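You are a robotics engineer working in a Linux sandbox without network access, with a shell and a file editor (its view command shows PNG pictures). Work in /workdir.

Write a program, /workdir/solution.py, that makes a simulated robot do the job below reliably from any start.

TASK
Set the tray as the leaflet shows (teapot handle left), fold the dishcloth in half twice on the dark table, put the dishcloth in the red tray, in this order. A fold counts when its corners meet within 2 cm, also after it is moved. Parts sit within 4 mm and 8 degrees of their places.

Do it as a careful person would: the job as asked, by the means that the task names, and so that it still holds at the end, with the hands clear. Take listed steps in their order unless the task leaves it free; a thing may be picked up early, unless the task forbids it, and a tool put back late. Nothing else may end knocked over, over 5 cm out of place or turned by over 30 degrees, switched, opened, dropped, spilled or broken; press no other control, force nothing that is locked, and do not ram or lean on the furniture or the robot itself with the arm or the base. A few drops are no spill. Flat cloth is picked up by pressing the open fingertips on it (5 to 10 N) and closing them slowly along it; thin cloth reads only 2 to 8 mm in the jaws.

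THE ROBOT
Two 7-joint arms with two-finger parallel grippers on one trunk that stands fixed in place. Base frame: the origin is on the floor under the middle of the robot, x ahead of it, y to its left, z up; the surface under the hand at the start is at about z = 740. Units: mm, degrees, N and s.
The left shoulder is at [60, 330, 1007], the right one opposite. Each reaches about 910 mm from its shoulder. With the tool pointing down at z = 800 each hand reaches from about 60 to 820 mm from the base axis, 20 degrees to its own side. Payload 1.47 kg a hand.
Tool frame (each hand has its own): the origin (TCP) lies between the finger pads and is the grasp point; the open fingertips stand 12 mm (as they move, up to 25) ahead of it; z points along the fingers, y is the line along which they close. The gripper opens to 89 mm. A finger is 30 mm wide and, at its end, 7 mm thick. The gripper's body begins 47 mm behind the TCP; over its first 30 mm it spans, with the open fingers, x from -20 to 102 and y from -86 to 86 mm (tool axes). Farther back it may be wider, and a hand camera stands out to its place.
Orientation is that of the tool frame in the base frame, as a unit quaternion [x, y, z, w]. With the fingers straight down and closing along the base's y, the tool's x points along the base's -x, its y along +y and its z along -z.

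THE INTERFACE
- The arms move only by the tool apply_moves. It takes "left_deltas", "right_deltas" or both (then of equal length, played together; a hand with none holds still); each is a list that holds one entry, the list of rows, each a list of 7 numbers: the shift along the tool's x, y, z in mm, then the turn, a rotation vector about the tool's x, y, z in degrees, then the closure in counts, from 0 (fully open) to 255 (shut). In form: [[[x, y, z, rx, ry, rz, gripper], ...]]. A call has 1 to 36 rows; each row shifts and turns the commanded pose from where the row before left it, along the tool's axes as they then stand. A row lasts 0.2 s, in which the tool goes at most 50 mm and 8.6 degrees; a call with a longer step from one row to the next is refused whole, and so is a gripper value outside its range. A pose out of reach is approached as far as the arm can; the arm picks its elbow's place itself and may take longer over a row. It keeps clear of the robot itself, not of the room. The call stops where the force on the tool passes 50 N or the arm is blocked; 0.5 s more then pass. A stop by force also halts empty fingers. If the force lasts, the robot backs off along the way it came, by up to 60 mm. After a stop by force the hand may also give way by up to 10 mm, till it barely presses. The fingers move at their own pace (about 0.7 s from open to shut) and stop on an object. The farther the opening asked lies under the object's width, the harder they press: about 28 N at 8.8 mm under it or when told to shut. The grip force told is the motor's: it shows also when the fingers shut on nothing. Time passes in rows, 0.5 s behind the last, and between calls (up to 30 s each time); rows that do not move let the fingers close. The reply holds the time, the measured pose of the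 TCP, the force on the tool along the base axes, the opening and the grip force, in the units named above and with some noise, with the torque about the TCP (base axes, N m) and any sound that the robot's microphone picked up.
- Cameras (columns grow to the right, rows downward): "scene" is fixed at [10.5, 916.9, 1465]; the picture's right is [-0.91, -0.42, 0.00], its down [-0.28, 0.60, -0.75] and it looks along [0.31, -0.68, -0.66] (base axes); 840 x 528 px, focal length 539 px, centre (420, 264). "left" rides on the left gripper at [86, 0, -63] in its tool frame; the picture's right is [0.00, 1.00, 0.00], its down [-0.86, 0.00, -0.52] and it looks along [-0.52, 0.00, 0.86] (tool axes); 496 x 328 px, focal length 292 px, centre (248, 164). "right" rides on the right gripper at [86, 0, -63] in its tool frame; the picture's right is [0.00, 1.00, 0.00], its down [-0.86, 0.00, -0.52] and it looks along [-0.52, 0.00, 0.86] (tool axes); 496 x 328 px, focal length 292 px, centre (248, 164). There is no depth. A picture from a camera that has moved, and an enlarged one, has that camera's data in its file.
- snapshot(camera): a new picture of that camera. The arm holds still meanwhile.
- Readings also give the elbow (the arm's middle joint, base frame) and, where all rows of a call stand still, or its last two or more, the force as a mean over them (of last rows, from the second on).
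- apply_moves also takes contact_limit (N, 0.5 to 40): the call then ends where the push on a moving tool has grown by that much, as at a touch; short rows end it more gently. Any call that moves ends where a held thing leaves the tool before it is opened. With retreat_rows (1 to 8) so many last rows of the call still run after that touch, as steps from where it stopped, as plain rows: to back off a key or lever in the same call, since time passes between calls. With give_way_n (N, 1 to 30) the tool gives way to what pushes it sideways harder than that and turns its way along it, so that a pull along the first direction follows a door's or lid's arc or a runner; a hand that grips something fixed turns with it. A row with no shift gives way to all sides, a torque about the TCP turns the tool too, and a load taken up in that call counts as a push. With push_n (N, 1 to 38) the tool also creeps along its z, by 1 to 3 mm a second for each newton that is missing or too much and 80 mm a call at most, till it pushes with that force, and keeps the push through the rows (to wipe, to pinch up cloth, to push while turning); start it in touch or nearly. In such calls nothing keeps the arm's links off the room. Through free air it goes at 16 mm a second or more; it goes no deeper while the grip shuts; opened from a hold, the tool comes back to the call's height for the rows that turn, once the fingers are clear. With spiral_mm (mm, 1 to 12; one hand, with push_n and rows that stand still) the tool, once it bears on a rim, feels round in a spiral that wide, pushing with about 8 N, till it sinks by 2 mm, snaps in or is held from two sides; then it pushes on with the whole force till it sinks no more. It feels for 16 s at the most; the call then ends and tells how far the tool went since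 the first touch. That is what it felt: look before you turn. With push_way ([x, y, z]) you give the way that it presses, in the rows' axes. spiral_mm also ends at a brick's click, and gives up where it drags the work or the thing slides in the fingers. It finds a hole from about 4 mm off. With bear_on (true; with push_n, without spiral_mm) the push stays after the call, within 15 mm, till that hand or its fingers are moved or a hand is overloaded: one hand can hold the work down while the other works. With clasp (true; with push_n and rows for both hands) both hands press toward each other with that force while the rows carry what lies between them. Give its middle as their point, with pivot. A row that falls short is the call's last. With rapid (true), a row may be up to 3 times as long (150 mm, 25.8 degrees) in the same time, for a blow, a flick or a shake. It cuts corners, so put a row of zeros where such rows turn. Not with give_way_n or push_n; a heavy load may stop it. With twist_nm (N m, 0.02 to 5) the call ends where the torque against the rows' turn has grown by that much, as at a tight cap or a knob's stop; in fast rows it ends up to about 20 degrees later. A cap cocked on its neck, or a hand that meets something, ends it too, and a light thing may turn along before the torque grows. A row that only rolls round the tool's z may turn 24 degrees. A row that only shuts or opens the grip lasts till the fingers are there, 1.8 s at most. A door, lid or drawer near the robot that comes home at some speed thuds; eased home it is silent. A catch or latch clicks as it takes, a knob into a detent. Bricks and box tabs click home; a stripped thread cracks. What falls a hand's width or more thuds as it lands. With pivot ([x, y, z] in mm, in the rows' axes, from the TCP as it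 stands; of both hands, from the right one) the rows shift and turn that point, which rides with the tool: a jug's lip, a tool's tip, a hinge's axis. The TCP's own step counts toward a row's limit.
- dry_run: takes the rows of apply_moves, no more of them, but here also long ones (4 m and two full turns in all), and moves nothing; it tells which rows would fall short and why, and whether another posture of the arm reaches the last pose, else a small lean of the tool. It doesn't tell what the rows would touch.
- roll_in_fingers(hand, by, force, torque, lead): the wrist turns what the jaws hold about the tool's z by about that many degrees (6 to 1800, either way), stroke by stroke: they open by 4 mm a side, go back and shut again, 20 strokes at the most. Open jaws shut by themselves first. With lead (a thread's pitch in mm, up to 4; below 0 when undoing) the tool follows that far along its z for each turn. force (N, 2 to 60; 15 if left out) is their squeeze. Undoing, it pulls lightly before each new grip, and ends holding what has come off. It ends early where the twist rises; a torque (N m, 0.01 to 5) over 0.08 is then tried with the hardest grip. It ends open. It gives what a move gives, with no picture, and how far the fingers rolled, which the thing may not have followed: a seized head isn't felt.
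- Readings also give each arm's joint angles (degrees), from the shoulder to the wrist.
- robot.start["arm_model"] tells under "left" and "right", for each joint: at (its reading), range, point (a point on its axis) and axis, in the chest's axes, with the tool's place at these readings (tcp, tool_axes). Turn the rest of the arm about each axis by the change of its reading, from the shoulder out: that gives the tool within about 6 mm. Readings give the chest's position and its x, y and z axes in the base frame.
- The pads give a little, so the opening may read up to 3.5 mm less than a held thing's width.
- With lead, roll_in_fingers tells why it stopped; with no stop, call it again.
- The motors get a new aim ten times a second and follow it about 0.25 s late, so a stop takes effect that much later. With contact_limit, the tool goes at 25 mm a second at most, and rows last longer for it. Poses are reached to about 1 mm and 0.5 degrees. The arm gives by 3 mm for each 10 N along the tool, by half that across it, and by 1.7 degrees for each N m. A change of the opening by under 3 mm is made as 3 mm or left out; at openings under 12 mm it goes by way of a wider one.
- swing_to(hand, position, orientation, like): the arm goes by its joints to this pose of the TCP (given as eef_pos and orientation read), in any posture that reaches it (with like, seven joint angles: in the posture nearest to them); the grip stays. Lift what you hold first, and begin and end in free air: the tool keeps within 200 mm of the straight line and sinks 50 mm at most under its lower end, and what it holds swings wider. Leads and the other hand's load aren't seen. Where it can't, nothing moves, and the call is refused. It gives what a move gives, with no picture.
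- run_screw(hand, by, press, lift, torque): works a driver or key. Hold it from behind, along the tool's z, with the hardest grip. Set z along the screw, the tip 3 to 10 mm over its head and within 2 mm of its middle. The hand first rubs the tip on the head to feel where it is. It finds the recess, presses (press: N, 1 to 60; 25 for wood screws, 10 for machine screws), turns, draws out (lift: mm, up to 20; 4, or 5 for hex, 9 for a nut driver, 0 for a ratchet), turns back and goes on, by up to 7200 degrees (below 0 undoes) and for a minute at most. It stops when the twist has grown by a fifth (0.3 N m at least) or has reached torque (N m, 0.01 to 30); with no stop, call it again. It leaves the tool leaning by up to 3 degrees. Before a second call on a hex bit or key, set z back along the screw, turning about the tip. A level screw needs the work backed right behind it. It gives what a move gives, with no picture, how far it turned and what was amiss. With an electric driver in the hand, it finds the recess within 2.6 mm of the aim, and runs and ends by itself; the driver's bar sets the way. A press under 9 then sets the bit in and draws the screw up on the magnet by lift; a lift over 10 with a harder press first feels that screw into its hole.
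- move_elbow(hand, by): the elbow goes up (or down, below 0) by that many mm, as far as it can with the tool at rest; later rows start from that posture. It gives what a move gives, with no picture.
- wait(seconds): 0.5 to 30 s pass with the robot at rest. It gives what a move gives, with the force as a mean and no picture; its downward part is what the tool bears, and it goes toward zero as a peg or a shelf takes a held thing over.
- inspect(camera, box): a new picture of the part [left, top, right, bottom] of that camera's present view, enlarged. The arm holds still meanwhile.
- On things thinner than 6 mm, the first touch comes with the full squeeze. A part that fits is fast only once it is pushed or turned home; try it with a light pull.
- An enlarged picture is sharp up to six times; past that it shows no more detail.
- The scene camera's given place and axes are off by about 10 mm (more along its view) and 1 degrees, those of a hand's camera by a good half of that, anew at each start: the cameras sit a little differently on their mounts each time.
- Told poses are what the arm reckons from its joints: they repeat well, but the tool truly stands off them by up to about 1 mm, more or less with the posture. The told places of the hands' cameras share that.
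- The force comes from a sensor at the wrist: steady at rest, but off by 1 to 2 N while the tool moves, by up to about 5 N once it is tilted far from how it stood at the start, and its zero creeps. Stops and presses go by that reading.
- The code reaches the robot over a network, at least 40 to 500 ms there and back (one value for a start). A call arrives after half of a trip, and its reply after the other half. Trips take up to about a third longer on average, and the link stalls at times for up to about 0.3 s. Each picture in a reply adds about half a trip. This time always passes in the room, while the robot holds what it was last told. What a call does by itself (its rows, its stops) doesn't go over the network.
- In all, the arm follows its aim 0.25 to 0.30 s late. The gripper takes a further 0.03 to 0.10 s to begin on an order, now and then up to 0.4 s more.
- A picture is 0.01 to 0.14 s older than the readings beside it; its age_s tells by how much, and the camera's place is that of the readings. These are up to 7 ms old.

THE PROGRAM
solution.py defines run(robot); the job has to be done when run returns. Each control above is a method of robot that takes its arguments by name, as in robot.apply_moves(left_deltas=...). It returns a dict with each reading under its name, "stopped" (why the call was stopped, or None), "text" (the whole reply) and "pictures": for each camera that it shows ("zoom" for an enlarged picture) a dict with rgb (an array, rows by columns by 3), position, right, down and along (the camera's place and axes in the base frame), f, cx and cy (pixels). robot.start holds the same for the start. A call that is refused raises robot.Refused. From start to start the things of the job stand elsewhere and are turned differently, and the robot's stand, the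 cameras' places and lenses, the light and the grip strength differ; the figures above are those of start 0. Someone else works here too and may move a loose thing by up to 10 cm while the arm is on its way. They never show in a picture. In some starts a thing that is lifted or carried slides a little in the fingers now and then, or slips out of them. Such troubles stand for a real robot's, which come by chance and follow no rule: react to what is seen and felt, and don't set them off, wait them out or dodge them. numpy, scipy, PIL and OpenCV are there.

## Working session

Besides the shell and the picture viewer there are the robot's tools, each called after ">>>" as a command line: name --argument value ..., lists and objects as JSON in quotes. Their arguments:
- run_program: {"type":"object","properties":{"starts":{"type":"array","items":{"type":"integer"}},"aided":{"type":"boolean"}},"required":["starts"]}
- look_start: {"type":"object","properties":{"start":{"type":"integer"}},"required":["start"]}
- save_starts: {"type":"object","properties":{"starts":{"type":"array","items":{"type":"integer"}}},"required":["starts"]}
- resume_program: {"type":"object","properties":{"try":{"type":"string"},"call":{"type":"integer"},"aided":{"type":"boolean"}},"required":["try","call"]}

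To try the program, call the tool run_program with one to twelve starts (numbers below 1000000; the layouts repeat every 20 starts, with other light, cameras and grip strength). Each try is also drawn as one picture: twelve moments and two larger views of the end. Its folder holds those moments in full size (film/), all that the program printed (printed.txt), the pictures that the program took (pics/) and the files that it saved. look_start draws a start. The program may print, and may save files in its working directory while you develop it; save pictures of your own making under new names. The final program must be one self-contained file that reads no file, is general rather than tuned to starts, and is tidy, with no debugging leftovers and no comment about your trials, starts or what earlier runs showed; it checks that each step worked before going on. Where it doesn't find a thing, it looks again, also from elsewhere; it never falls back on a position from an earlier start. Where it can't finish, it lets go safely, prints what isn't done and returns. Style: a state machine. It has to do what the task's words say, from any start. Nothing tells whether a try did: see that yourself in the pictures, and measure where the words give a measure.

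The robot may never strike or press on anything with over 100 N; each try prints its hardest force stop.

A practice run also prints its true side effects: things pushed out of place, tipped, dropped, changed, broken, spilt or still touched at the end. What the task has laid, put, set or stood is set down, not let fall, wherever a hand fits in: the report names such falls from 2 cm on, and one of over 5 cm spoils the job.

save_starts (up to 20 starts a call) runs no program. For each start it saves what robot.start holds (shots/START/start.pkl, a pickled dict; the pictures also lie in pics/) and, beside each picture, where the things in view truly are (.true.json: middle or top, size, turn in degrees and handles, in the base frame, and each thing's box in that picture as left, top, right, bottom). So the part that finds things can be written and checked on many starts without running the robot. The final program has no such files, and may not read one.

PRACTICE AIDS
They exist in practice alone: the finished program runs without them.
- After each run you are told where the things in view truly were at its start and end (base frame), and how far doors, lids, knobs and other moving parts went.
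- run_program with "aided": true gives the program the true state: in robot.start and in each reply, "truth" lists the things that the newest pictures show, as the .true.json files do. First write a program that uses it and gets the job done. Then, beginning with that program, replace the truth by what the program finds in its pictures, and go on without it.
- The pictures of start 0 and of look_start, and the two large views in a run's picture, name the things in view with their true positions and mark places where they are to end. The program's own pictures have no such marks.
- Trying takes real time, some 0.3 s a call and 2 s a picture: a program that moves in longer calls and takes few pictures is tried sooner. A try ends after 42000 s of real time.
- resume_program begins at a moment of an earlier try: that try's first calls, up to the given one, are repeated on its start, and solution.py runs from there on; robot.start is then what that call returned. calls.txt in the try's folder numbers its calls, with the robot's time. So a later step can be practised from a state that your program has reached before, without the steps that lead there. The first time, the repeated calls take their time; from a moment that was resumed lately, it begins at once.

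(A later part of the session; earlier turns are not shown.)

```bash
cd /workdir && cat src/c_sight.py
```

```text
# ---------------------------------------------------------------- finding outlines

def shade(rgb, tone):
    return np.log(rgb + 12) @ tone


class Slopes:
    """The ways in which a tone rises across a plan, whatever the contrast."""

    def __init__(self, plan, tone, faint=0.02):
        self.plan = plan
        slopes = np.array(np.gradient(plan.blur(shade(plan.rgb, tone), 0.8 * plan.scale), plan.scale), np.float32)
        self.ways = slopes / np.sqrt((slopes ** 2).sum(0) + faint ** 2) * plan.seen

    def match(self, points, rises):
        """For each cell, how well the tone rises along these ways at these offsets from it: 1 at best."""
        cells = np.rint(points[:, :2] / self.plan.scale).astype(int)
        half = abs(cells).max()
        total = 0
        for ways, rise in zip(self.ways, rises.T):
            kernel = np.zeros((2 * half + 1,) * 2, np.float32)
            np.add.at(kernel, tuple((cells + half).T), rise / len(points))
            total = total + cv2.filter2D(ways, -1, kernel, borderType=cv2.BORDER_CONSTANT)
        return total

    def best(self, points, rises, turns, reach=None):
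        """The score, place and turn with which an outline fits best, within reach of the plan's middle."""
        fits, margin = [], 0 if reach is None else int(len(self.plan.seen) / 2 - reach / self.plan.scale)
        for turn in turns:
            score = self.match(turned(points, turn), turned(rises, turn))
            score = score[margin:len(score) - margin, margin:len(score) - margin]
            cell = np.add(np.unravel_index(score.argmax(), score.shape), margin)
            fits.append((score.max(), self.plan.place(cell), turn))
        return max(fits, key=lambda fit: fit[0])


def rectangle(half):
    """Points round a rectangle, and the ways into it."""
    sides = [(sign * half[k] * axis + np.arange(3 - half[1 - k], half[1 - k], 3)[:, None] * other, -sign * axis)
             for k, (axis, other) in enumerate(((X, Y), (Y, X))) for sign in (1, -1)]
    return np.vstack([p for p, _ in sides]), np.vstack([np.tile(n, (len(p), 1)) for p, n in sides])


def circles(rim, count=72):
    """For points round a rim's edges: the radius, the way outward, and the sign of the edge."""
    radius, sign = np.repeat(np.array(rim.edges), count, axis=0).T
    return radius, np.tile(way(np.arange(count) * 360 / count), (len(rim.edges), 1)), sign


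def trace(view, points, rises, tone, reach):
    """Seeks an edge near each point, along the way in which the tone rises. Returns its pixels and steepness."""
    pixel = float(np.linalg.norm(points.mean(0) - view.told_place)) / view.f
    steps = np.arange(-reach - 2 * pixel, reach + 2 * pixel, pixel / 5)
    rgb, seen = view.colours(points[:, None] + rises[:, None] * steps[:, None])
    slope = gaussian_filter1d((rgb / (rgb.mean(1, keepdims=True) + 12)) @ tone, 3, axis=1, order=1) * 5
    peaks = (slope >= np.roll(slope, 1, 1)) & (slope >= np.roll(slope, -1, 1)) & (abs(steps) <= reach)
    best = (slope * peaks * (1 - 0.5 * (steps / reach) ** 2)).argmax(1)
    steepness = np.where(seen.all(1), (slope * peaks)[np.arange(len(points)), best], np.nan)
    return view.project(points + rises * steps[best, None]), steepness


class Fit(NamedTuple):
    """A measured rim: the foot below it, its axis, and the shares of it that were in sight and that fitted."""
    foot: np.ndarray
    axis: np.ndarray
    seen: float
    support: float

    @property
    def good(self):
        return self.seen > 0.55 and self.support > 0.48


def fit_rim(view, rim, foot, reach=4.0, loose=False):
    """Measures a rim near the given foot. A loose thing may also have sunk or tilted."""
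    radius, outward, sign = circles(rim)
    place, _ = view.camera()
    start = foot + Z * rim.height
    pixel = float(np.linalg.norm(start - place)) / view.f
    stiffness = np.array([0, 0, 0.05, 0.1, 0.1] if loose else [0, 0, 1e3, 1e3, 1e3])

    def frame(state):
        return start + state[:3], Rotation.from_rotvec([*state[3:], 0], degrees=True)

    def offsets(state, pixels, radii):
        centre, tilt = frame(state)
        rays, axis = view.onto(pixels, TABLE) - place, tilt.apply(Z)
        spots = place + rays * ((centre - place) @ axis / (rays @ axis))[:, None]
        return np.linalg.norm(spots - centre, axis=1) - radii

    state = np.zeros(5)
    for band in (reach, reach / 2, 2 * pixel, 2 * pixel):
        centre, tilt = frame(state)
        pixels, steep = trace(view, centre + tilt.apply(outward * radius[:, None]), tilt.apply(outward * sign[:, None]),
                              rim.tone, max(band, 2 * pixel))
        seen, good = np.isfinite(steep), np.nan_to_num(steep) > 0.025
        if good.sum() < 15:
            return Fit(foot, Z, seen.mean(), 0.0)
        state = least_squares(lambda v: np.r_[offsets(v, pixels[good], radius[good]), v * stiffness], state,
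                              loss='cauchy', f_scale=max(band / 4, pixel / 2), x_scale='jac').x
    centre, tilt = frame(state)
    fitted = (abs(offsets(state, pixels[good], radius[good])) < max(1.2 * pixel, 0.7)).sum()
    return Fit(centre - tilt.apply(Z) * rim.height, tilt.apply(Z), seen.mean(), fitted / seen.sum())


# ---------------------------------------------------------------- seeing the tea things

def has_colour(view, points, colour):
    """For each row of points, whether it shows in this colour."""
    red, green, blue = np.median(view.colours(points)[0], axis=1).T + 4
    is_green, is_red = (green > 1.1 * red) & (green > 1.05 * blue), red > 1.25 * green
    return {'green': is_green, 'red': is_red, 'white': ~is_green & ~is_red & (blue > 0.72 * red)}[colour]


def has_face(view, centre, kind):
    """Whether a level rim round this centre has the colour of the kind."""
    return has_colour(view, (centre + kind.rim.face * way(np.arange(0, 360, 10)))[None], kind.colour)[0]


def handle_heading(view, foot):
    """The turn at which the teapot's handle and spout stand out red from their sides, and how clearly (up to 1)."""
    angles = np.arange(360.0)
    score = 0
    for offset, weight, stations in ((0, 1.0, [(r, 37 + 0.3 * (r - 42), 9.5) for r in range(54, 89, 4)]),
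                                     (-90, 0.5, [(r, 57 - 1.1 * (68 - r), 7.5) for r in range(54, 66, 3)])):
        for radius, height, half in stations:
            aside = np.array([-half - 3, -half + 3, half - 3, half + 3])
            rgb, seen = view.colours(foot + Z * height + (radius * way(angles + offset))[:, None]
                                     + aside[:, None] * way(angles + offset + 90)[:, None])
            red = np.where(seen, shade(rgb, RED - GREEN), np.nan)
            steps = np.tanh(np.array([red[:, 1] - red[:, 0], red[:, 2] - red[:, 3]]) / 0.2)
            score = score + weight * np.nansum(steps, axis=0)
    score = gaussian_filter1d(score, 2.5, mode='wrap')
    return float(wrap(angles[score.argmax()])), float(min(score.max() / 9, 1))


class Sighting(NamedTuple):
    part: Part
    score: float


def sight_part(view, kind, foot, reach=2.5):
    """The part of this kind that stands within reach of the foot, or None."""
    fit = fit_rim(view, kind.rim, foot, reach)
    if not fit.good or not has_face(view, fit.foot + Z * kind.rim.height, kind):
        return None
    turn, clear = handle_heading(view, fit.foot) if kind is TEAPOT else (0.0, 1.0)
    return Sighting(Part(kind, fit.foot, turn), fit.support * (fit.seen * clear) ** 0.5) if clear > 0.4 else None


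def find_parts(view, kind, near, half):
    """The parts of this kind that stand within half of near, whose height is that of their feet. The best is first."""
    plan = Plan(view, near + Z * kind.rim.height, half + 35, 1.5)
    radius, outward, sign = circles(kind.rim)
    score = Slopes(plan, kind.rim.tone).match(outward * (radius - 0.7 * sign)[:, None], outward * sign[:, None])
    cells = sorted(plan.peaks(score, 0.35, 15), key=lambda c: -score[tuple(c)])
    centres = [c for c in map(plan.place, cells) if has_face(view, c, kind)]
    sightings = [sight_part(view, kind, at(centre, near[2])) for centre in centres[:12]]
    return distinct([s for s in sightings if s and apart(s.part.foot, near) < half])


def distinct(sightings):
    """The sightings, the best first, without those that overlap a better one."""
    kept = []
    for sighting in sorted(sightings, key=lambda s: -s.score):
        if all(apart(sighting.part.foot, other.part.foot) > 40 for other in kept):
            kept.append(sighting)
    return kept


class Tipped(NamedTuple):
    """The centre of a tipped part's rim, the heading toward which it has tipped, and by how much."""
    centre: np.ndarray
    toward: float
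    tilt: float

    @property
    def axis(self):
        return turned([np.sin(np.radians(self.tilt)), 0, np.cos(np.radians(self.tilt))], self.toward)


def contrast(view, points, rises, tone):
    """For each row of points, how clearly the tone rises along their ways (1 at best), and whether all are in sight."""
    rgb, seen = view.colours(np.hstack([points + rises, points - rises]))
    return np.tanh(np.subtract(*np.split(shade(rgb, tone), 2, axis=1)) / 0.15).mean(1), seen.all(1)


def likeness(views, kind, guesses):
    """How well the views show the kind's rim and wall at each guess (x, y, z, toward, tilt): 1 at best."""
    rim, wall, centres = kind.rim, kind.wall, guesses[:, None, :3]
    radius, outward, sign = circles(rim, 24 // len(rim.edges))
    frames = Rotation.from_euler('ZY', guesses[:, 3:], degrees=True).as_matrix().transpose(0, 2, 1)
    outward, axes, total, weights = outward @ frames, frames[:, 2:], 0.0, 1.0
    for view in views:
        sight = unit(view.told_place - centres)
        facing = (sight * axes).sum((1, 2))
        score, seen = contrast(view, centres + outward * radius[:, None], outward * 1.6 * sign[:, None], rim.tone)
        weight = np.clip(4 * facing - 1.2, 0, 1) * seen
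        total = total + weight * score * has_colour(view, centres + outward[:, ::3] * rim.face * 0.7, kind.colour)
        weights = weights + weight
        if wall:
            feet, aside, sides = centres - axes * rim.height, unit(np.cross(axes, sight)), np.tile([[1], [-1]], (3, 1))
            spine = feet + axes * np.linspace([12], [0.75 * kind.top], 6)
            outline, seen = contrast(view, spine + aside * sides * kind.width / 2, -3 * aside * sides, wall.tone)
            heights, signs = np.repeat(wall.edges, 2, axis=0).T[..., None]
            front = unit(np.cross(aside, axes) + aside * sides / 2) * kind.width / 2
            edges, _ = contrast(view, feet + axes * heights + front, axes * signs * 2.5, wall.tone)
            weight = np.clip(4 - 5 * abs(facing), 0, 1) * seen
            total = total + weight * (outline + edges) / 2 * has_colour(view, spine, kind.colour)
            weights = weights + weight
    return total / weights


def find_tipped(views, kind, near, half, taken):
    """The tipped part of this kind within half of near and off what is taken, by ever finer guesses; or None."""
    rim, draw = kind.rim, np.random.default_rng(0)
    low, high = [near[0] - half, near[1] - half, -5, -180, 15], [near[0] + half, near[1] + half, 15, 180, 100]
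    guesses = draw.uniform(low, high, (20000 + 8 * half ** 2, 5))
    tilts = np.radians(guesses[:, 4])
    guesses[:, 2] += TABLE + rim.height * np.cos(tilts) + rim.edges[-1][0] * np.sin(tilts)
    for spread in (1.5, 1, 0.7, 0.5, 0.3, 0.2, 0.1, 0):
        middles = guesses[:, :3] - way(guesses[:, 3]) * rim.height / 2
        guesses = guesses[(cdist(middles[:, :2], taken[:, :2]) > taken[:, 2] + 15).all(1) & (guesses[:, 4] > 8)]
        scores = np.concatenate([likeness(views, kind, guesses[k:k + 5000]) for k in range(0, len(guesses), 5000)])
        guesses = np.repeat(guesses[np.argsort(-scores)[:500]], 20, axis=0)
        guesses += draw.normal(size=guesses.shape) * spread * [2, 2, 2, 10, 8]
    return Tipped(guesses[0, :3], *guesses[0, 3:]) if scores.max() > 0.36 else None


def ring_rim(index):
    radius = RINGS[index, 2]
    return Rim(0, ((radius - 1.7, 1), (radius + 1.7, -1)), (RED + GREEN) / 2, radius)


def see_rings(view, tray, free):
    """The centres of those free rings that show clearly in their places, by their index."""
    fits = {k: fit_rim(view, ring_rim(k), tray.ring(k), 2.5) for k in free}
    return {k: fit.foot for k, fit in fits.items() if fit.seen > 0.8 and fit.support > 0.75}


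def tray_through(rings, tray):
    """The tray that has its rings nearest to these centres."""
    def misfit(v):
        return np.concatenate([(Tray(at(v, TABLE), v[2]).ring(k) - centre)[:2] for k, centre in rings]
                              + [[0.2 * (v[2] - tray.turn)]])

    x, y, turn = least_squares(misfit, [*tray.centre[:2], tray.turn], loss='soft_l1', f_scale=0.5).x
    return Tray(at([x, y], TABLE), turn)


def fit_tray(view, tray, free, ends=(0,)):
    """The tray near this one whose free rings fit the view best. It seems raised or sunk if the camera sits amiss."""
    edges = {k: circles(ring_rim(k)) for k in free}
    points = np.vstack([at(RINGS[k], 0) + out * radius[:, None] for k, (radius, out, _) in edges.items()])
    rises = np.vstack([out * sign[:, None] for _, out, sign in edges.values()])
    turns = [wrap(tray.turn + end + k) for end in ends for k in range(-3, 4)]
    lifts = [0] if view.arm.calibrated else np.arange(-24, 25, 4)
    plans = [Plan(view, at(tray.centre, RING_TOP + lift), 170) for lift in lifts]
    _, centre, turn = max((Slopes(plan, ring_rim(0).tone).best(points, rises, turns, 30) for plan in plans),
                          key=lambda fit: fit[0])
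    return Tray(centre - Z * (RING_TOP - TABLE), turn)


def find_tray(view, near):
    """The bamboo tray as its outline shows it, which doesn't tell its ends apart; or None."""
    slopes = Slopes(Plan(view, at(near, TABLE + 16), 420, 3.0), GREEN - BLUE)
    score, centre, turn = slopes.best(*rectangle(TRAY_HALF), range(-90, 90, 3))
    return Tray(at(centre, TABLE), turn) if score > 0.4 else None


def find_leaflet(view, tray):
    """The leaflet, found by its foot: the long edge beyond the tray at which dark table meets white; or None."""
    foot = np.arange(-208, 209, 3)[:, None] * Y
    plan = Plan(view, at(tray.centre + 200 * X, TABLE + 2), 400, 3.0)
    slopes, light = Slopes(plan, BLUE, faint=0.04), plan.blur(shade(plan.rgb, BLUE), 3)
    slopes.ways *= np.roll(light, -4, 0) - np.roll(light, 4, 0) > 0.4
    first, last = (plan.cell(tray.centre + beyond * X)[0] for beyond in (50, 310))
    slopes.ways[:, :first] = slopes.ways[:, last:] = 0
    score, centre, turn = slopes.best(foot, np.tile(X, (len(foot), 1)), np.arange(-30, 31, 1.5))
    return Leaflet(at(centre, TABLE), turn) if score > 0.65 else None
```

```bash
cd /workdir && sed -n 1,330p src/e_tea.py
```

```text
# ---------------------------------------------------------------- setting the tray

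class Place(NamedTuple):
    """A place in the leaflet. Heights count from the tray's floor."""
    kind: Kind
    ring: int
    seat: float         # height of the part's foot when it sits there
    brim: float         # height of what it has to pass into or over
    play: float = 2.0   # how far above its seat the hand may feel a touch when it has gone in
    push: float = 0.0   # N with which it is pushed home


LEAFLET = (Place(TEAPOT, 0, 0, 5, play=2.5), Place(STRAINER, 0, 30, 64, play=12), Place(TEAPOT_LID, 0, 59, 66, play=4),
           Place(CADDY, 1, 0, 5), Place(CADDY_LID, 1, 56, 70, play=11, push=15),
           *(Place(CUP, k, 0, 5) for k in (5, 4, 3, 2)))
HANDLE_LEFT = 90.0
SQUEEZE = 11.0      # how far under a part's width the jaws are driven


class Table:
    """What is known to stand on the table."""

    def __init__(self):
        self.tray, self.red_tray, self.leaflet, self.parts = None, None, None, []

    @property
    def loose(self):
        return [part for part in self.parts if not part.placed]

    def hulls(self, *but):
        things = [self.tray, self.red_tray, self.leaflet] + [part for part in self.parts if part not in but]
        return np.vstack([np.zeros(4)] + [thing.hull() for thing in things if thing])

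    def on_ring(self, index):
        """The parts that are set on this ring, from the bottom up."""
        return sorted((part for part in self.parts if part.placed and apart(part.foot, self.tray.ring(index)) < 15),
                      key=lambda part: part.foot[2])

    @property
    def free_rings(self):
        return [k for k in range(len(RINGS)) if not self.on_ring(k)]

    def sight_loose(self, view, kinds, near, half):
        """The parts of these kinds that the view shows standing loose on the table or on the tray."""
        def on_tray(sighting):
            kind, foot = sighting.part.kind, sighting.part.foot
            if clearance(foot[None], self.tray.hull()) > 0:
                return sighting
            rim = view.onto(view.project(foot + Z * kind.rim.height), TRAY_FLOOR + 2 + kind.rim.height)
            return sight_part(view, kind, rim - Z * kind.rim.height)

        taken = np.vstack([self.leaflet.hull()] + [part.hull() for part in self.parts if part.placed])
        sightings = [on_tray(s) for kind in kinds for s in find_parts(view, kind, at(near, TABLE), half)]
        return [s for s in sightings if s and clearance(s.part.foot[None], taken) > 12]

    def locate_leaflet(self, arm):
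        for shift in ((100, -20), (120, 130), (120, -170), (220, 0)):
            view = look_at(arm, self.tray.centre + at(shift, 0), 540, 180, self.hulls())
            leaflet = view and find_leaflet(view, self.tray)
            if leaflet:
                self.leaflet = leaflet
                return
        raise Trouble('the leaflet was not found')

    def move_tray(self, tray):
        for part in self.parts:
            if part.placed:
                part.foot = tray.centre + turned(part.foot - self.tray.centre, tray.turn - self.tray.turn)
                part.turn += tray.turn - self.tray.turn
        self.tray = tray

    def take_stock(self, sightings, wanted):
        """Takes for the loose parts those on which two views agree. Returns the kinds that are still missing."""
        def votes(one):
            return sum(max(s.score - 0.45, 0.16) for s in sightings
                       if s.part.kind is one.part.kind and apart(s.part.foot, one.part.foot) < 5)

        missing, found = list(wanted), []
        for sighting in sorted(sightings, key=lambda s: (-votes(s), -s.score)):
            part = sighting.part
            if votes(sighting) > 0.6 and part.kind in missing and all(apart(part.foot, p.foot) > 40 for p in found):
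                missing.remove(part.kind)
                found.append(part)
        self.parts = [part for part in self.parts if part.placed] + found
        return missing

    def update(self, view):
        """Follows the loose parts in a close view. Returns those that it shows."""
        shown = []
        for part in self.loose:
            sighting = sight_part(view, part.kind, part.foot, 5)
            if not sighting and fit_rim(view, part.kind.rim, part.foot).seen > 0.8:
                others = [p for p in self.loose if p is not part]
                sighting = next((s for s in self.sight_loose(view, [part.kind], part.foot, 120)
                                 if s.score > 0.6 and all(apart(s.part.foot, p.foot) > 45 for p in others)), None)
            if sighting:
                part.foot = sighting.part.foot
                part.turn = sighting.part.turn if sighting.score > 0.55 else part.turn
                shown.append(part)
        return shown


class TraySetting:
    """The states in which the left hand sets the tray. Each returns the next."""

    CLOSE = (((0, 20), 300, 270), ((0, 0), 250, 180), ((0, -20), 300, 90))      # aim from the tray, distance, yaw
    SURVEY = (((-140, -90), 400, 180), ((-140, 150), 400, 180), ((-20, 270), 420, 180), ((120, 170), 450, 180),
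              ((-110, -40), 380, 270), ((-100, 220), 380, 90), ((80, 260), 400, 90), ((-200, 60), 330, 270),
              ((60, -100), 450, 180), ((-60, 380), 420, 180))
    PROBES = [radius * way(angle) for radius, angles in (
        (0, (0,)), (2.4, (0, 180, 90, 270)), (4.8, range(0, 360, 45)), (7.2, (0, 180))) for angle in angles]

    def __init__(self, rig, table, then):
        self.arm, self.table, self.then = rig.left, table, then
        self.todo = list(LEAFLET)
        self.part = self.grasp = self.held = self.tipped = None
        self.vacated = []       # the spots of the table from which parts were taken
        self.lost = None        # where the part in hand slipped away

    @property
    def place(self):
        return self.todo[0]

    def look_at(self, target, distance, yaw, slant=0.0):
        return look_at(self.arm, target, distance, yaw, self.table.hulls(), slant)

    def find_tray(self):
        table = self.table
        for spot in ((520, 230), (520, 60), (520, 400), (650, 230)):
            view = self.look_at(at(spot, TABLE), 540, 180)
            tray = view and find_tray(view, at(spot, TABLE))
            if not tray:
                continue
            if len(table.free_rings) > 2:
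                tray = fit_tray(view, tray, table.free_rings, (0, 180))
            if not table.tray or apart(tray.centre, table.tray.centre) > 6:
                table.move_tray(Tray(at(tray.centre, TABLE), tray.turn))
            return self.find_leaflet
        raise Trouble('the bamboo tray was not found')

    def find_leaflet(self):
        self.table.locate_leaflet(self.arm)
        return self.measure_tray if self.table.free_rings else self.survey

    def sight_rings(self, vantages):
        table, free, sightings = self.table, self.table.free_rings, []
        for shift, distance, yaw in vantages:
            view = self.look_at(table.tray.centre + at(shift, 0), distance, yaw)
            rings = view and see_rings(view, fit_tray(view, table.tray, free), free)
            if rings:
                sightings.append((view, np.array(list(rings)), view.project(list(rings.values())), RING_TOP))
        return sightings

    def measure_tray(self):
        """Measures the rings from three sides. With two views from afar, that shows how the camera sits on the hand."""
        table, sightings = self.table, self.sight_rings(self.CLOSE)
        if not self.arm.calibrated:
            if len(sightings) == len(self.CLOSE):
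                calibrate(self.arm, sightings)
            if not self.arm.calibrated:
                raise Trouble("the tray's rings were not seen well")
            calibrate(self.arm, sightings + self.sight_rings(self.SURVEY[:2]))
        rings = [ring for view, ids, pixels, z in sightings for ring in zip(ids, view.onto(pixels, z))]
        if len(rings) > 1:
            table.move_tray(tray_through(rings, table.tray))
        for part in table.on_ring(0)[-1:] + table.on_ring(1)[-1:]:
            fits = [fit_rim(view, part.kind.rim, part.foot, 5) for view, *_ in sightings]
            part.foot = np.mean([fit.foot for fit in fits if fit.good] or [part.foot], axis=0)
        return self.survey

    def survey(self):
        """Looks round the tray, then closely at what is doubtful, till all parts that are not yet set are found."""
        table, wanted, sightings = self.table, [place.kind for place in self.todo], []
        missing = wanted

        def vantages():
            yield from ((table.tray.centre + at(shift, 0), distance, yaw) for shift, distance, yaw in self.SURVEY)
            doubtful = [s.part.foot for s in distinct(sightings)
                        if s.part.kind in missing and all(apart(s.part.foot, p.foot) > 40 for p in table.parts)]
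            yield from ((foot, 280, yaw) for foot in doubtful[:3] for yaw in (135, 225))

        for spot, distance, yaw in vantages():
            view = self.look_at(spot, distance, yaw)
            if view:
                sightings += table.sight_loose(view, set(wanted), spot, 380)
                missing = table.take_stock(sightings, wanted)
            if not missing:
                return self.choose
        if self.lost is not None and self.place.kind in missing:
            return self.seek_tipped
        raise Trouble(f'the {missing[0].name} was not found')

    def seek_tipped(self):
        """Looks aslant for a part that has slipped and tipped: first where it left the hand, then round the tray."""
        table, kind = self.table, self.place.kind
        taken = np.vstack([table.leaflet.hull()] + [part.hull() for part in table.parts])

        def seek(spot, distance, yaws, half):
            views = [self.look_at(spot, distance, yaw % 360, 23) for yaw in yaws]
            return find_tipped([view for view in views if view], kind, spot, half, taken)

        for spot in [self.lost] + [table.tray.centre + at(shift, 0) for shift, *_ in self.SURVEY[:3]]:
            self.arm.go_to_rest()
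            tipped = seek(at(spot, TABLE + 30), 380, (45, 135, 225, 315), 160)
            self.tipped = tipped and seek(tipped.centre, 260, np.add(tipped.toward, (110, 180, 250)), 40)
            if self.tipped:
                self.part = Part(kind, at(self.tipped.centre, TABLE + 25), self.tipped.toward + 45)
                table.parts.append(self.part)
                return self.roll_back if kind is TEAPOT else self.take_tipped
        raise Trouble(f'the {kind.name} was not found')

    def roll_back(self):
        """Puts the shut fingers into the teapot's mouth and rolls it back onto its foot."""
        arm, (centre, toward, tilt) = self.arm, self.tipped
        poses = [tips_at(centre + way(toward) * tilt / 9 + Z * (tilt / 3 - 15), 0, toward + side) for side in (90, 270)]
        mouth = min(poses, key=lambda pose: abs(arm.polar(pose)[2] - 180))
        travel(arm, mouth.shifted(Z * 45), self.table.hulls(), width=0)
        arm.must(mouth, pace=5, contact_limit=5)
        arm.move(mouth.shifted(-way(toward) * 1.45 * tilt - Z * tilt / 5), pace=3, contact_limit=6)
        arm.move(arm.pose.shifted(Z * 25), pace=4)
        raise Trouble('the teapot had to be rolled back onto its foot')

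    def take_tipped(self):
        """Grips a tipped part across its axis, leaning so that the hand can turn it upright."""
        arm, part, kind, (centre, toward, tilt) = self.arm, self.part, self.part.kind, self.tipped
        foot, width = centre - self.tipped.axis * kind.rim.height, opening_for(kind)
        tips = foot + self.tipped.axis * kind.grip - Z * tilt / 11
        poses = [tips_at(tips, kind.width, toward + side, share * tilt)
                 for side, share in ((180, -0.3), (180, -0.15), (0, 0.55), (0, 0.4), (180, 0), (0, 0.25))]
        poses = [pose for pose in poses if arm.reaches(pose) and hand_gap(pose, width, self.table.hulls(part)) > 0]
        if not poses:
            raise Trouble(f'there is no room or reach to stand the {kind.name} up')
        travel(arm, poses[0].shifted(Z * 55), self.table.hulls(), width=width)
        part.foot = foot
        self.shut_on(poses[0], self.tipped.axis)
        return self.park

    def park(self):
        """Stands a part that may sit askew in the fingers on a free spot, from which it can be taken squarely."""
        arm, held, part = self.arm, self.held, self.part
        hulls, width = self.table.hulls(part), opening_for(part.kind)
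        feet = self.vacated + [other.foot for other in self.table.loose if other is not part]
        goals = [(replace(part, foot=at((a + b) / 2, TABLE), turn=part.turn + turn), arm.pose.yaw + turn)
                 for a, b in combinations_with_replacement(feet, 2) for turn in range(-180, 180, 20)]
        poses = [held.pose_for(goal, yaw) for goal, yaw in goals if clearance(goal.underside(), hulls) > 15.5]
        pitch = arm.pose.pitch
        poses = [pose for pose in poses if all(arm.reaches(q) and arm.polar(q)[1] > 220 + abs(q.pitch) / 3
                                               for q in (pose, replace(pose, pitch=pitch)))]
        if not poses:
            raise Trouble(f'there is no free spot for the {part.kind.name}')
        pose = max(poses, key=lambda q: min(hand_gap(q, width, hulls), 10) - apart(q.p, arm.pose.p) / 100
                   - abs(arm.polar(q)[2] - 180) / 60)
        arm.must(arm.pose.shifted(Z * 25), pace=10)
        load = replace(part, foot=at(held.now().foot, TABLE + 25))
        convey(arm, load, replace(pose.shifted(Z * 35), pitch=pitch), hulls, headroom=30)
        arm.must(pose.shifted(Z * 25))
        arm.move(pose.shifted(-Z * 20), pace=3, contact_limit=4)
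        held.check()
        arm.move(Step(width=width, rows=4), hold=3)
        self.held, self.lost = None, pose.p
        arm.move(arm.pose.shifted(Z * 40 - pose.axes[:, 2] * 40), pace=10)
        raise Trouble(f'the {part.kind.name} had to be stood on a free spot')

    def choose(self):
        """Takes up the leaflet's next step."""
        if not self.todo:
            return self.review
        if abs(self.arm.reading('joint angles')[2]) > 35:
            self.arm.move(self.arm.pose.raised_to(max(self.arm.pose.p[2], TABLE + 230)))
            self.arm.go_to_rest()
        ring = self.table.tray.ring(self.place.ring)
        self.part = min((p for p in self.table.loose if p.kind is self.place.kind), key=lambda p: apart(p.foot, ring))
        return self.approach

    def seat(self):
        """The part as it is to sit."""
        below = self.table.on_ring(self.place.ring)
        centre = self.table.tray.ring(self.place.ring)
        if below:
            centre = 0.25 * centre + 0.75 * below[-1].foot
        return Part(self.place.kind, at(centre, TRAY_FLOOR + self.place.seat), HANDLE_LEFT + self.table.tray.turn)

    def approach(self):
        """Goes over the part and sees whether it and its neighbours still stand where they stood."""
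        table, part, kind = self.table, self.part, self.part.kind
        before = np.array([p.foot for p in table.loose])
        self.grasp = plan_grasp(self.arm, part, self.seat(), table.hulls(part, *table.on_ring(self.place.ring)))
        hover = grasp_pose(part, self.grasp.take, self.grasp.pitch).shifted(Z * (kind.top - kind.grip + 70))
        travel(self.arm, hover, table.hulls(), width=opening_for(kind))
        if part not in table.update(self.arm.look()):
            raise Trouble(f'the {kind.name} is not where it was')
        return self.approach if abs(before - [p.foot for p in table.loose]).max() > 8 else self.grip

    def grip(self):
        arm, part, kind = self.arm, self.part, self.part.kind
        pose = grasp_pose(part, self.grasp.take, self.grasp.pitch)
        above = pose.shifted(Z * (kind.top - kind.grip + 15))
        arm.move(above, hold=1)
        arm.settle(above)
        fit = fit_rim(arm.look(), kind.rim, part.foot)
        if fit.support < 0.4 or apart(fit.foot, part.foot) > 4:
            raise Trouble(f'the {kind.name} is not where it was')
        self.shut_on(pose)
        if self.lost is not None and clearance(part.underside(), self.table.tray.hull()) < 0:
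            return self.park
        if part.foot[2] < TABLE + 1:
            self.vacated.append(part.foot)
        return self.carry

    def shut_on(self, pose, axis=Z):
        arm, kind = self.arm, self.part.kind
        arm.move(pose, pace=5, contact_limit=6)
        if arm.pose.p[2] > pose.p[2] + 4:
            raise Trouble(f'the fingers met something above the {kind.name}')
        arm.settle(pose)
        arm.move(Step(width=kind.width - SQUEEZE, rows=4), hold=2)
        if abs(arm.width - kind.width + 1) > 3.5:
            raise Trouble(f'the fingers did not shut squarely on the {kind.name}')
        self.held = Held(arm, self.part, axis)

    def carry(self):
        arm, table, held = self.arm, self.table, self.held
        goal = self.seat()
        over = replace(goal, foot=at(goal.foot, TRAY_FLOOR + self.place.brim + 20))
        convey(arm, held.now(), held.pose_for(over, self.grasp.put), table.hulls(self.part))
        held.follow(arm.look())
        return self.set_down
```

```bash
cd /workdir && sed -n 331,800p src/e_tea.py; cat src/g_run.py
```

```text
    def set_down(self):
        """Lowers the part till it touches; where it lands on the brim, it is lifted and tried a little aside."""
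        arm, held, place, goal = self.arm, self.held, self.place, self.seat()

        def is_in():
            return arm.pose.p[2] < held.pose_for(goal, self.grasp.put).p[2] + place.play

        clear = 0
        for shift in self.PROBES:
            pose = held.pose_for(goal, self.grasp.put).shifted(turned(shift, self.grasp.put))
            above = pose.raised_to(max(pose.p[2] + place.brim - place.seat + 5, clear))
            arm.move(arm.pose.raised_to(max(arm.pose.p[2], above.p[2])), above, hold=1)
            arm.settle(above)
            arm.move(pose.shifted(-Z * 16), pace=2.5, contact_limit=5)
            held.check()
            if not is_in():
                held.follow(arm.look())
            if is_in():
                break
            clear = arm.pose.p[2] + 5
        else:
            raise Trouble(f'the {place.kind.name} did not go into its place')
        if place.push:
            arm.move(Step(rows=10), push_n=place.push)
        self.part.foot, self.part.turn = goal.foot, goal.turn
        arm.move(Step(width=place.kind.width + 8), hold=2)
        self.held = self.lost = None
        arm.move(arm.pose.shifted(Z * (place.kind.top - place.kind.grip + 65)), pace=20, hold=1)
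        return self.check

    def check(self):
        """Sees whether the part sits in its place; if not, it is taken again."""
        part, goal, view = self.part, self.seat(), self.arm.look()
        fit = fit_rim(view, part.kind.rim, part.foot, 6)
        if fit.support < 0.4:
            raise Trouble(f'the {part.kind.name} is not where it was set')
        part.foot = fit.foot
        if part.kind is TEAPOT:
            part.turn = handle_heading(view, part.foot)[0]
        if apart(part.foot, goal.foot) > (4 if self.place.seat else 3.2) or abs(wrap(part.turn - goal.turn)) > 5.5:
            raise Trouble(f'the {part.kind.name} does not sit in its place', self.approach)
        self.confirm_tray(view)
        part.placed = True
        self.todo.pop(0)
        self.table.update(view)
        return self.choose

    def confirm_tray(self, view):
        """Makes sure that the tray has stayed: by a ring in this view, else by its outline from above."""
        tray = self.table.tray
        if not see_rings(view, tray, set(self.table.free_rings) - {self.place.ring}):
            view = self.look_at(tray.centre, 450, 180)
            outline = view and find_tray(view, tray.centre)
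            if outline and apart(outline.centre, tray.centre) > 8:
                raise Trouble('the bamboo tray is not where it was')

    def review(self):
        """Looks at the set tray from both ends. A part that sits too high seems to stand in two places."""
        table = self.table
        views = [self.look_at(table.tray.centre + Y * aside, 380, 180) for aside in (-110, 110)]
        for place in {place.ring: place for place in LEAFLET}.values():
            part, ring = table.on_ring(place.ring)[-1], table.tray.ring(place.ring)
            fits = [fit_rim(view, part.kind.rim, part.foot, 6) for view in views if view]
            feet = [fit.foot for fit in fits if fit.support > 0.4]
            part.foot = np.mean(feet or [part.foot], axis=0)
            if not feet or apart(part.foot, ring) > 4.5 or apart(feet[0], feet[-1]) > 5.5:
                part.placed, self.todo = False, [place]
                raise Trouble(f'the {part.kind.name} no longer sits in its place', self.choose if feet else None)
        self.arm.go_to_rest()
        return self.then

    def left_undone(self):
        return [f'the {place.kind.name} is not set' for place in self.todo]

    def let_go(self):
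        """Sets a part that is still held back where it was taken, and lifts the open hand clear."""
        arm, held, self.held = self.arm, self.held, None
        if held and held.holds:
            with suppress(Trouble):
                convey(arm, held.now(), held.pose.shifted(Z * 20), self.table.hulls(held.part))
            arm.move(arm.pose.shifted(Z * (TABLE - held.now().foot[2] - 10)), pace=5, contact_limit=5)
        if held:
            self.lost = held.now().foot
        if self.part and arm.asked > 0:
            arm.move(Step(width=min(max(arm.width, self.part.kind.width) + 8, OPEN)), hold=2)
        arm.move(arm.pose.raised_to(max(arm.pose.p[2], TABLE + 230)), Step(width=OPEN), pace=20)

    def recover(self):
        self.let_go()
        self.arm.go_to_rest()
        return self.find_tray


class Held:
    """A part in the hand: its foot and its axis in the tool's frame."""

    SLIDES = ((0, 0), (0, 6), (0, -6), (0, 12), (0, -12), (7, 0), (-7, 0), (7, 8), (-7, 8), (0, 18))

    def __init__(self, arm, part, axis):
        self.arm, self.part, self.pose = arm, part, arm.pose
        self.gripped = (part.foot - arm.pose.p) @ arm.pose.axes * [1, 0, 1], axis @ arm.pose.axes
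        self.foot, self.axis = self.gripped
        self.first = self.measure(arm.look(), self.SLIDES[:1]) or self.gripped

    def measure(self, view, slides):
        """Foot and axis as the view shows them best, sought at each of these slides; or None."""
        pose, best, found = view.pose, 0.88, None
        for x, z in slides:
            fit = fit_rim(view, self.part.kind.rim, pose.to_base(self.gripped[0] + [x, 0, z]), 5, loose=True)
            foot, score = (fit.foot - pose.p) @ pose.axes, fit.support + 0.08 * (x == z == 0)
            if score > best and fit.seen > 0.2 and (abs(foot - self.gripped[0] - 5 * Z) < [15, 6, 18]).all():
                best, found = score, (foot, fit.axis @ pose.axes)
        return found

    @property
    def holds(self):
        return self.arm.width > self.part.kind.width - SQUEEZE + 2.5

    def check(self):
        if not self.holds:
            raise Trouble(f'the {self.part.kind.name} slipped out of the fingers')

    def follow(self, view):
        """Takes account of a slide in the fingers. A small one along the line of sight can't be told from none."""
        self.check()
        last = self.measure(view, self.SLIDES)
        if last:
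            (foot, axis), (slide, tilt) = self.gripped, np.subtract(last, self.first)
            sight = foot + axis * self.part.kind.rim.height - CAMERA_PLACE
            slide -= sight * np.clip(slide[0], -5.5, 5.5) / sight[0]
            self.foot = foot + slide * [1, 0, 1] * (np.linalg.norm(slide) > 3)
            self.axis = axis + tilt * (np.linalg.norm(tilt) > 0.12)

    def now(self):
        pose = self.arm.pose
        return replace(self.part, foot=pose.to_base(self.foot), turn=self.part.turn + pose.yaw - self.pose.yaw)

    def pose_for(self, goal, yaw):
        """The pose of the hand with which the part stands as the goal, as upright as the hand can hold it."""
        if self.part.kind is TEAPOT:
            yaw = self.pose.yaw + goal.turn - self.part.turn
        pose = Pose(goal.foot, yaw, float(np.clip(np.degrees(np.arctan2(self.axis[0], -self.axis[2])), -35, 62)))
        return pose.shifted(-pose.axes @ self.foot)


# ---------------------------------------------------------------- the job

PATIENCE = 6    # how many troubles in a row are met before the job is given up


def run(robot):
    """Runs the states one after the other. After a trouble the hands let go, look again and go on from there."""
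    rig, table = Rig(robot), Table()
    cloth = ClothFolding(rig, table, then=None)
    tea = TraySetting(rig, table, then=cloth.check_leaflet)
    state, troubles = tea.find_tray, Counter()
    rig.rest()
    while state:
        job = state.__self__
        try:
            state = state()
        except (Trouble, robot.Refused, ValueError, IndexError) as trouble:
            print(f'{state.__name__}: {trouble}')
            stage = job, len(job.left_undone())
            troubles[stage] += 1
            if troubles[stage] > PATIENCE:
                with suppress(Trouble, robot.Refused):
                    job.let_go()
                break
            state = getattr(trouble, 'remedy', None) or job.recover
    rig.rest()
    undone = tea.left_undone() + cloth.left_undone()
    print('Not done: ' + '; '.join(undone) + '.' if undone else 'Done.')
```

```bash
cd /workdir && cat src/d_cloth.py
```

```text
# ---------------------------------------------------------------- seeing the cloth

def blueness(plan):
    rgb = plan.blur(plan.rgb, 0.8) + 8
    return np.log(rgb[..., 2] / rgb[..., 0])


def blue_squares(plan):
    """The dark squares of the check pattern: the largest group of blue spots at the pattern's pitch."""
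    blue = blueness(plan)
    spots = plan.blur(blue, 2.5) - plan.blur(blue, 7)
    inside = cv2.erode(plan.seen.astype(np.uint8), plan.disc(8), borderValue=0) > 0
    cells = plan.peaks(np.where(inside & (plan.blur(blue, 2.5) > 0.2), spots, 0), 0.12, 9)
    if len(cells) < 6:
        return np.zeros((0, 3))
    gaps = np.linalg.norm(cells[:, None] - cells, axis=2) * plan.scale
    linked = (abs(gaps - 30) < 6).astype(int)
    linked *= ((linked @ linked * (abs(gaps - 42) < 7)) >= 2).any(1)
    groups = connected_components(linked * linked.T, directed=False)[1]
    cells = cells[groups == np.bincount(groups).argmax()]
    i, j = cells.T
    steps = [(spots[i + a, j + b] - spots[i - a, j - b])
             / (4 * spots[i, j] - 2 * spots[i + a, j + b] - 2 * spots[i - a, j - b]) for a, b in ((1, 0), (0, 1))]
    return plan.place(cells + np.clip(np.transpose(steps), -0.5, 0.5))


class Sheet:
    """The cloth's outline, with the rectangle round it: x and y are that rectangle's axes."""

    def __init__(self, edge, squares, whole):
        self.edge, self.squares, self.whole = edge, squares, whole
        centre, _, angle = cv2.minAreaRect(edge[:, :2].astype(np.float32))
        self.centre, self.turn = at(centre, edge[0, 2]), (angle + 45) % 90 - 45
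        self.x, self.y = way(self.turn), way(self.turn + 90)
        self.size = np.array([np.ptp(edge @ self.x), np.ptp(edge @ self.y)])

    def ends(self, point, axis):
        """Where the line through the point along the axis leaves the cloth, behind and ahead."""
        along, aside = (self.edge - point) @ axis, (self.edge - point) @ np.cross(Z, axis)
        along = along[abs(aside) < abs(aside).min() + 10]
        middle = (along.min() + along.max()) / 2
        return point + axis * np.median(along[along <= middle]), point + axis * np.median(along[along >= middle])

    def middle(self, point, axis):
        return np.mean(self.ends(point, axis), axis=0)

    def corner(self, sx, sy):
        """The outline's corner on the side of these signs of x and y."""
        return self.edge[(self.edge @ (sx * self.x + sy * self.y)).argmax()]

    def last_square(self, sx, sy):
        """Where the top ply's last row of squares meets its last column, on the side of these signs."""
        axes = np.array([sx * self.x, sy * self.y])
        spots = (self.squares - self.centre) @ axes.T
        last = spots[spots.sum(1).argmax()]
        return self.centre + spots[np.linalg.norm(spots - last, axis=1) < 50].max(0) @ axes

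    def trimmed_edge(self):
        """The outline without what merely touches the cloth: each side ends where a good part of it ends."""
        pattern = Sheet(self.squares, self.squares, True)
        axes = np.array([pattern.x, pattern.y])
        reaches = [[(self.ends(square, axis) - pattern.centre) @ axis for axis in axes] for square in self.squares]
        behind, ahead = np.percentile(np.abs(reaches), 25, axis=0).T + 3
        return pattern.centre + np.clip((self.edge - pattern.centre) @ axes.T, -behind, ahead) @ axes

    def measures(self, size, under, over):
        return bool(np.all((self.size > size - under) & (self.size < size + over)))


def find_sheet(view, near, z=TABLE + 1.5):
    """The cloth as this view shows it, or None."""
    plan = Plan(view, at(near, z), 330)
    squares = blue_squares(plan)
    if len(squares) < 6:
        return None
    checked = np.zeros(plan.seen.shape, np.uint8)
    cv2.fillConvexPoly(checked, cv2.convexHull(plan.cell(squares)[:, ::-1].astype(np.int32)), 1)
    blue, light = blueness(plan), plan.rgb.mean(2)
    white, bright = np.percentile(blue[checked > 0], 15), np.median(light[checked > 0])
    around = cv2.dilate(checked, plan.disc(70)) & plan.seen
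    ground = np.median(blue[(around > 0) & (blue < white - 0.15)])
    mask = around & (blue > white - min((white - ground) / 2, 0.35)) & (light > 0.3 * bright)
    mask = cv2.morphologyEx(mask, cv2.MORPH_OPEN, plan.disc(3))
    labels = cv2.connectedComponents(mask, connectivity=4)[1]
    mask = (labels == np.bincount(labels[(checked & mask) > 0]).argmax()).astype(np.uint8)
    contour = max(cv2.findContours(mask, cv2.RETR_EXTERNAL, cv2.CHAIN_APPROX_NONE)[0], key=len)[:, 0, ::-1]
    hidden = cv2.dilate(1 - around, plan.disc(3))

    def sheet_with(edge):
        return Sheet(edge, squares, hidden[tuple(np.clip(plan.cell(edge), 0, len(hidden) - 1).T)].mean() < 0.02)

    sheet = sheet_with(plan.place(contour))
    return sheet if sheet.whole else sheet_with(sheet.trimmed_edge())


def calibrate_on_cloth(arm, views, near):
    """Fits the camera's mount to the pattern's squares. Till there is a first fit, the outline helps to match them."""
    sightings, marks = [], None
    for view in filter(None, views):
        sheet = find_sheet(view, near)
        if sheet:
            places = sheet.squares if arm.calibrated else sheet.squares - sheet.centre
            marks = places if marks is None else marks
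            gaps = cdist(places, marks)
            good = gaps.min(1) < 11
            sightings.append((view, gaps.argmin(1)[good], view.project(sheet.squares[good]), sheet.centre[2]))
    if len(sightings) > 1:
        calibrate(arm, sightings)


def corner_slide(view, near, x, y):
    """How far the cloth's corner that points along x + y has slid from near; None where it doesn't show."""
    plan = Plan(view, near, 60, 0.5)
    offsets = plan.place(np.indices(plan.seen.shape).transpose(1, 2, 0)) - near
    along_x, along_y = offsets @ x, offsets @ y
    tone = plan.blur(shade(plan.rgb, 2 * BLUE - 1.5 * RED), 0.6)
    cloth, table = plan.seen & (along_x < -15) & (along_y < -12), plan.seen & (abs(along_x - 25) < 10)
    if min(cloth.sum(), table.sum()) < 200 or np.median(tone[cloth]) < np.median(tone[table]) + 0.3:
        return None
    mask = plan.seen & (tone > (np.median(tone[cloth]) + np.median(tone[table])) / 2)
    labels = cv2.connectedComponents(cv2.morphologyEx(mask.astype(np.uint8), cv2.MORPH_OPEN, plan.disc(1)))[1]
    mask = labels == np.bincount(labels[cloth], labels[cloth] > 0).argmax()
    offset = offsets[mask][(along_x + along_y)[mask].argmax()]
    return offset if np.linalg.norm(offset) < 35 else None


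def cloth_share(view, spot, sample):
    """How much of the table round the spot has the colour that the cloth has round the sample."""
    here, there = (Plan(view, p, 30) for p in (spot, sample))
    white = np.percentile(blueness(there)[there.seen], 25)
    return float(np.mean(blueness(here)[here.seen] > white - 0.18))


class RedTray(NamedTuple):
    centre: np.ndarray
    turn: float

    HALF, HEIGHT = np.array([120.0, 100.0]), 30.0

    def hull(self):
        rim = turned(rectangle(self.HALF - 4)[0][::3], self.turn) + self.centre
        return np.array([(x, y, 5, TABLE + self.HEIGHT) for x, y, _ in rim])

    def holds(self, points):
        return bool(np.all(abs(turned(points - self.centre, -self.turn)[:, :2]) < self.HALF))


def find_red_tray(view, near):
    """The red tray as this view shows it, or None."""
    slopes = Slopes(Plan(view, at(near, TABLE + RedTray.HEIGHT), 400, 2.5), RED - GREEN)
    score, centre, turn = slopes.best(*rectangle(RedTray.HALF), range(-90, 90, 2))
    return RedTray(at(centre, TABLE), turn) if score > 0.5 else None


# ---------------------------------------------------------------- handling the cloth

class Hold(NamedTuple):
    """Where and how a hand holds the cloth; p is the spot under the fingertips."""
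    p: np.ndarray
    yaw: float
    pitch: float = 0.0

    def moved(self, by):
        return self._replace(p=self.p + by)

    def pose(self, height, width=0.0, shift=0.0, roll=0.0):
        """The pose with the lowest edge of the fingertips this high over the table."""
        point = at(self.p + shift, TABLE + height + 15 * abs(np.sin(np.radians(self.pitch))))
        return tips_at(point, width, self.yaw, self.pitch, roll)


class Beak(NamedTuple):
    """A hand that leans away from a crease and takes it by its faces. Depths count from the spot into the cloth."""
    arm: Arm
    spot: np.ndarray
    turn: float

    def step(self, depth, height, width=0.0, lean=42.0):
        """The step that brings the lower fingertip to this depth and height."""
        gap = max(width, 4)
        pose = tips_at(self.spot + turned([0, depth, height], self.turn), gap, self.turn + 180, roll=-lean)
        return Step(pose.shifted(Z * 7 * np.sin(np.radians(lean)) - pose.axes[:, 1] * gap / 2), width)

    def take(self, depth):
        """Feels for the table before the crease, and slides the lower finger under it while the jaws shut."""
        self.arm.must(self.step(-14, 6, 34), pace=15, hold=2)
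        self.arm.move(self.step(-14, -6, 34), pace=1, contact_limit=3)
        level = self.arm.pose.p[2] - self.step(-14, 0, 34).pose.p[2] + 0.8
        self.arm.move(self.step(-14, level, 34), self.step(depth - 15, level, 15), self.step(depth, level),
                      pace=3, hold=3)

    def give_back(self):
        self.arm.move(self.step(5, 3, 24), self.step(-14, 3, 34), self.step(-20, 80, 34), pace=6, hold=1)

    def set_down(self, depth, height):
        arm = self.arm
        arm.move(self.step(depth, height + 10, lean=15), self.step(depth, height, lean=15), pace=5, contact_limit=8)
        opened = arm.pose.shifted(self.step(0, 0, 25, 15).pose.p - self.step(0, 0, 0, 15).pose.p)
        arm.move(Step(opened, 25, 3), self.step(depth - 13, height + 28, 25, 15),
                 self.step(depth - 20, height + 68, 25, 10), pace=6, hold=1)


class Hands:
    """One hand or both, each with its hold, moving as one."""

    def __init__(self, rig, holds):
        self.rig, self.holds = rig, holds

    def move(self, steps, **options):
        """Runs steps(arm, hold) on each arm."""
        return self.rig.move({arm: steps(arm, hold) for arm, hold in self.holds.items()}, **options)

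    def must(self, steps, **options):
        self.rig.must({arm: steps(arm, hold) for arm, hold in self.holds.items()}, **options)

    def shift(self, by):
        self.holds = {arm: hold.moved(by) for arm, hold in self.holds.items()}

    def press(self, force, rows):
        self.move(lambda arm, hold: [Step(rows=rows)], push_n=force, bear_on=True)

    def rise(self, by):
        self.move(lambda arm, hold: [arm.pose.shifted(Z * by)], pace=15, hold=1)

    def have_cloth(self):
        return all(1 < arm.width < 16 for arm in self.holds)

    def rub(self, widths, force):
        """Takes the jaws through these openings while the fingertips keep pressing on the cloth."""
        def steps(arm, _):
            return [Step(arm.pose.shifted(Z * (fingertip(max(w, 14)) - fingertip(arm.asked))), w) for w in widths]

        self.move(steps, hold=2, push_n=force, bear_on=True)

    def pinch(self, opening):
        """Gathers a single ply into a ridge under each hand, shuts on it and lifts it a little."""
        self.must(lambda arm, hold: [Step(hold.pose(40, opening), opening)], hold=2)
        self.must(lambda arm, hold: [hold.pose(4, opening)], pace=8, hold=1)
        self.press(7, 3)
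        self.rub([*np.linspace(opening, 14, int((opening - 14) / 6) + 2)[1:], 0], 7)
        self.move(lambda arm, hold: [hold.pose(35)], pace=15, hold=1)

    def stroke_flat(self, toward, lean=5.7, force=5):
        """Pins the cloth with one finger of each hand while the other opens over it, rising as it goes."""
        def shut(hold, height):
            return Step(hold.pose(height, roll=lean * np.sign(way(hold.yaw + 90) @ toward)), 0)

        def opened(arm, width):
            ahead = arm.pose.axes[:, 2] * (fingertip(0) - fingertip(width))
            return Step(arm.pose.shifted(ahead + (toward + Z * np.radians(lean)) * width / 2), width)

        self.move(lambda arm, hold: [arm.pose.shifted(Z * 37), shut(hold, 50)], pace=25, hold=1)
        self.move(lambda arm, hold: [shut(hold, 10)], pace=10, hold=1)
        self.press(force, 5)
        self.move(lambda arm, hold: [opened(arm, width) for width in np.linspace(14, 70, 9)],
                  hold=2, push_n=force, bear_on=True)
        self.move(lambda arm, hold: [arm.pose.shifted(Z * 14), Step(width=84), Step(width=74),
                                     arm.pose.shifted(Z * 50)], pace=12, hold=1)

    def knead(self):
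        """Ruffles the cloth under the open jaws and draws it out again, which takes a curl out of it."""
        if not self.move(lambda arm, hold: [hold.pose(18, 44)], pace=5, contact_limit=6):
            self.press(4, 10)
            self.rub((36, 28, 20, 28, 36, 44), 4)
        self.rise(60)


class EdgeGrip(Hands):
    """A grip on all plies of an edge, of which a plain pinch takes only the top one.

    One finger stays on the cloth at the hold. The other starts on the table beyond the edge, which lies toward out,
    and shoves the edge up into an arch between the jaws.
    """

    FORCE = 10.0

    def __init__(self, rig, holds, out, opening, plies):
        super().__init__(rig, holds)
        self.out, self.opening, self.plies = out, opening, plies
        self.drop = dict.fromkeys(holds, 0.85 * plies)      # how far the outer fingertip stands below the inner

    def roll(self, arm, width):
        side = np.sign(way(self.holds[arm].yaw + 90) @ self.out)
        return float(-side * np.degrees(self.drop[arm] / (max(width, 20) + 7)))

    def over(self, arm, height):
        return self.holds[arm].pose(height, self.opening, self.out * self.opening / 2, self.roll(arm, self.opening))

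    def outer_share(self, arm, unloaded):
        """The share of the hand's push that its outer finger bears."""
        force, torque = np.array([arm.reading('force'), arm.reading('ft_torque')]) - unloaded
        torque = torque * 1000 - np.cross(arm.pose.axes[:, 2] * fingertip(arm.width), force)
        return 0.5 + torque @ np.cross(self.out, Z) / max(force[2], 1) / (arm.width + 7)

    def bear_down(self, outer_share):
        """Presses the open fingers down, and rolls each hand till both its fingers bear."""
        self.must(lambda arm, hold: [Step(self.over(arm, 25), self.opening)], hold=2)
        self.must(lambda arm, hold: [self.over(arm, 2 * self.plies + 4)], pace=8, hold=3)
        unloaded = {arm: [arm.reading('force'), arm.reading('ft_torque')] for arm in self.holds}
        self.press(self.FORCE, 7)
        for _ in range(4):
            excess = {arm: self.outer_share(arm, unloaded[arm]) - outer_share for arm in self.holds}
            uneven = [arm for arm in self.holds if abs(excess[arm]) >= 0.13]
            if not uneven:
                break
            before = {arm: self.roll(arm, self.opening) for arm in self.holds}
            for arm in uneven:
                self.drop[arm] -= np.clip(2 * excess[arm], -0.8, 0.8)
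            self.move(lambda arm, hold: [arm.pose.rolled(self.roll(arm, self.opening) - before[arm])],
                      hold=5, push_n=self.FORCE, bear_on=True)

    def stroke(self, widths, force):
        """Takes the jaws through these openings while the inner fingers stay where they are."""
        def step(arm, width):
            first, last = max(arm.asked, 4), max(width, 4)
            pose = arm.pose.rolled(self.roll(arm, last) - self.roll(arm, first))
            return Step(pose.shifted(arm.pose.axes[:, 2] * (fingertip(first) - fingertip(last))
                                     + self.out * (last - first) / 2), width)

        self.move(lambda arm, hold: [step(arm, width) for width in widths], hold=2, push_n=force, bear_on=True)

    def take(self):
        self.bear_down(outer_share=0.3)
        last = 8 + 3 * self.plies
        self.stroke([*np.linspace(self.opening, last, int((self.opening - last) / 5) + 2)[1:], 0], self.FORCE)
        self.move(lambda arm, hold: [hold.pose(16 + 2 * self.plies)], pace=8, hold=2)

    def give_back(self):
        """Sets the edge down, lets the arch spring open and strokes it flat."""
        height = 2 * self.plies + 4
        self.move(lambda arm, hold: [hold.pose(height)] + [Step(hold.pose(height, w, self.out * (w - 4) / 2), w)
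                                                           for w in np.linspace(20, self.opening, 4)], pace=8, hold=3)
        self.shift(-self.out * 30)
        self.stroke_flat(self.out, lean=4)
```

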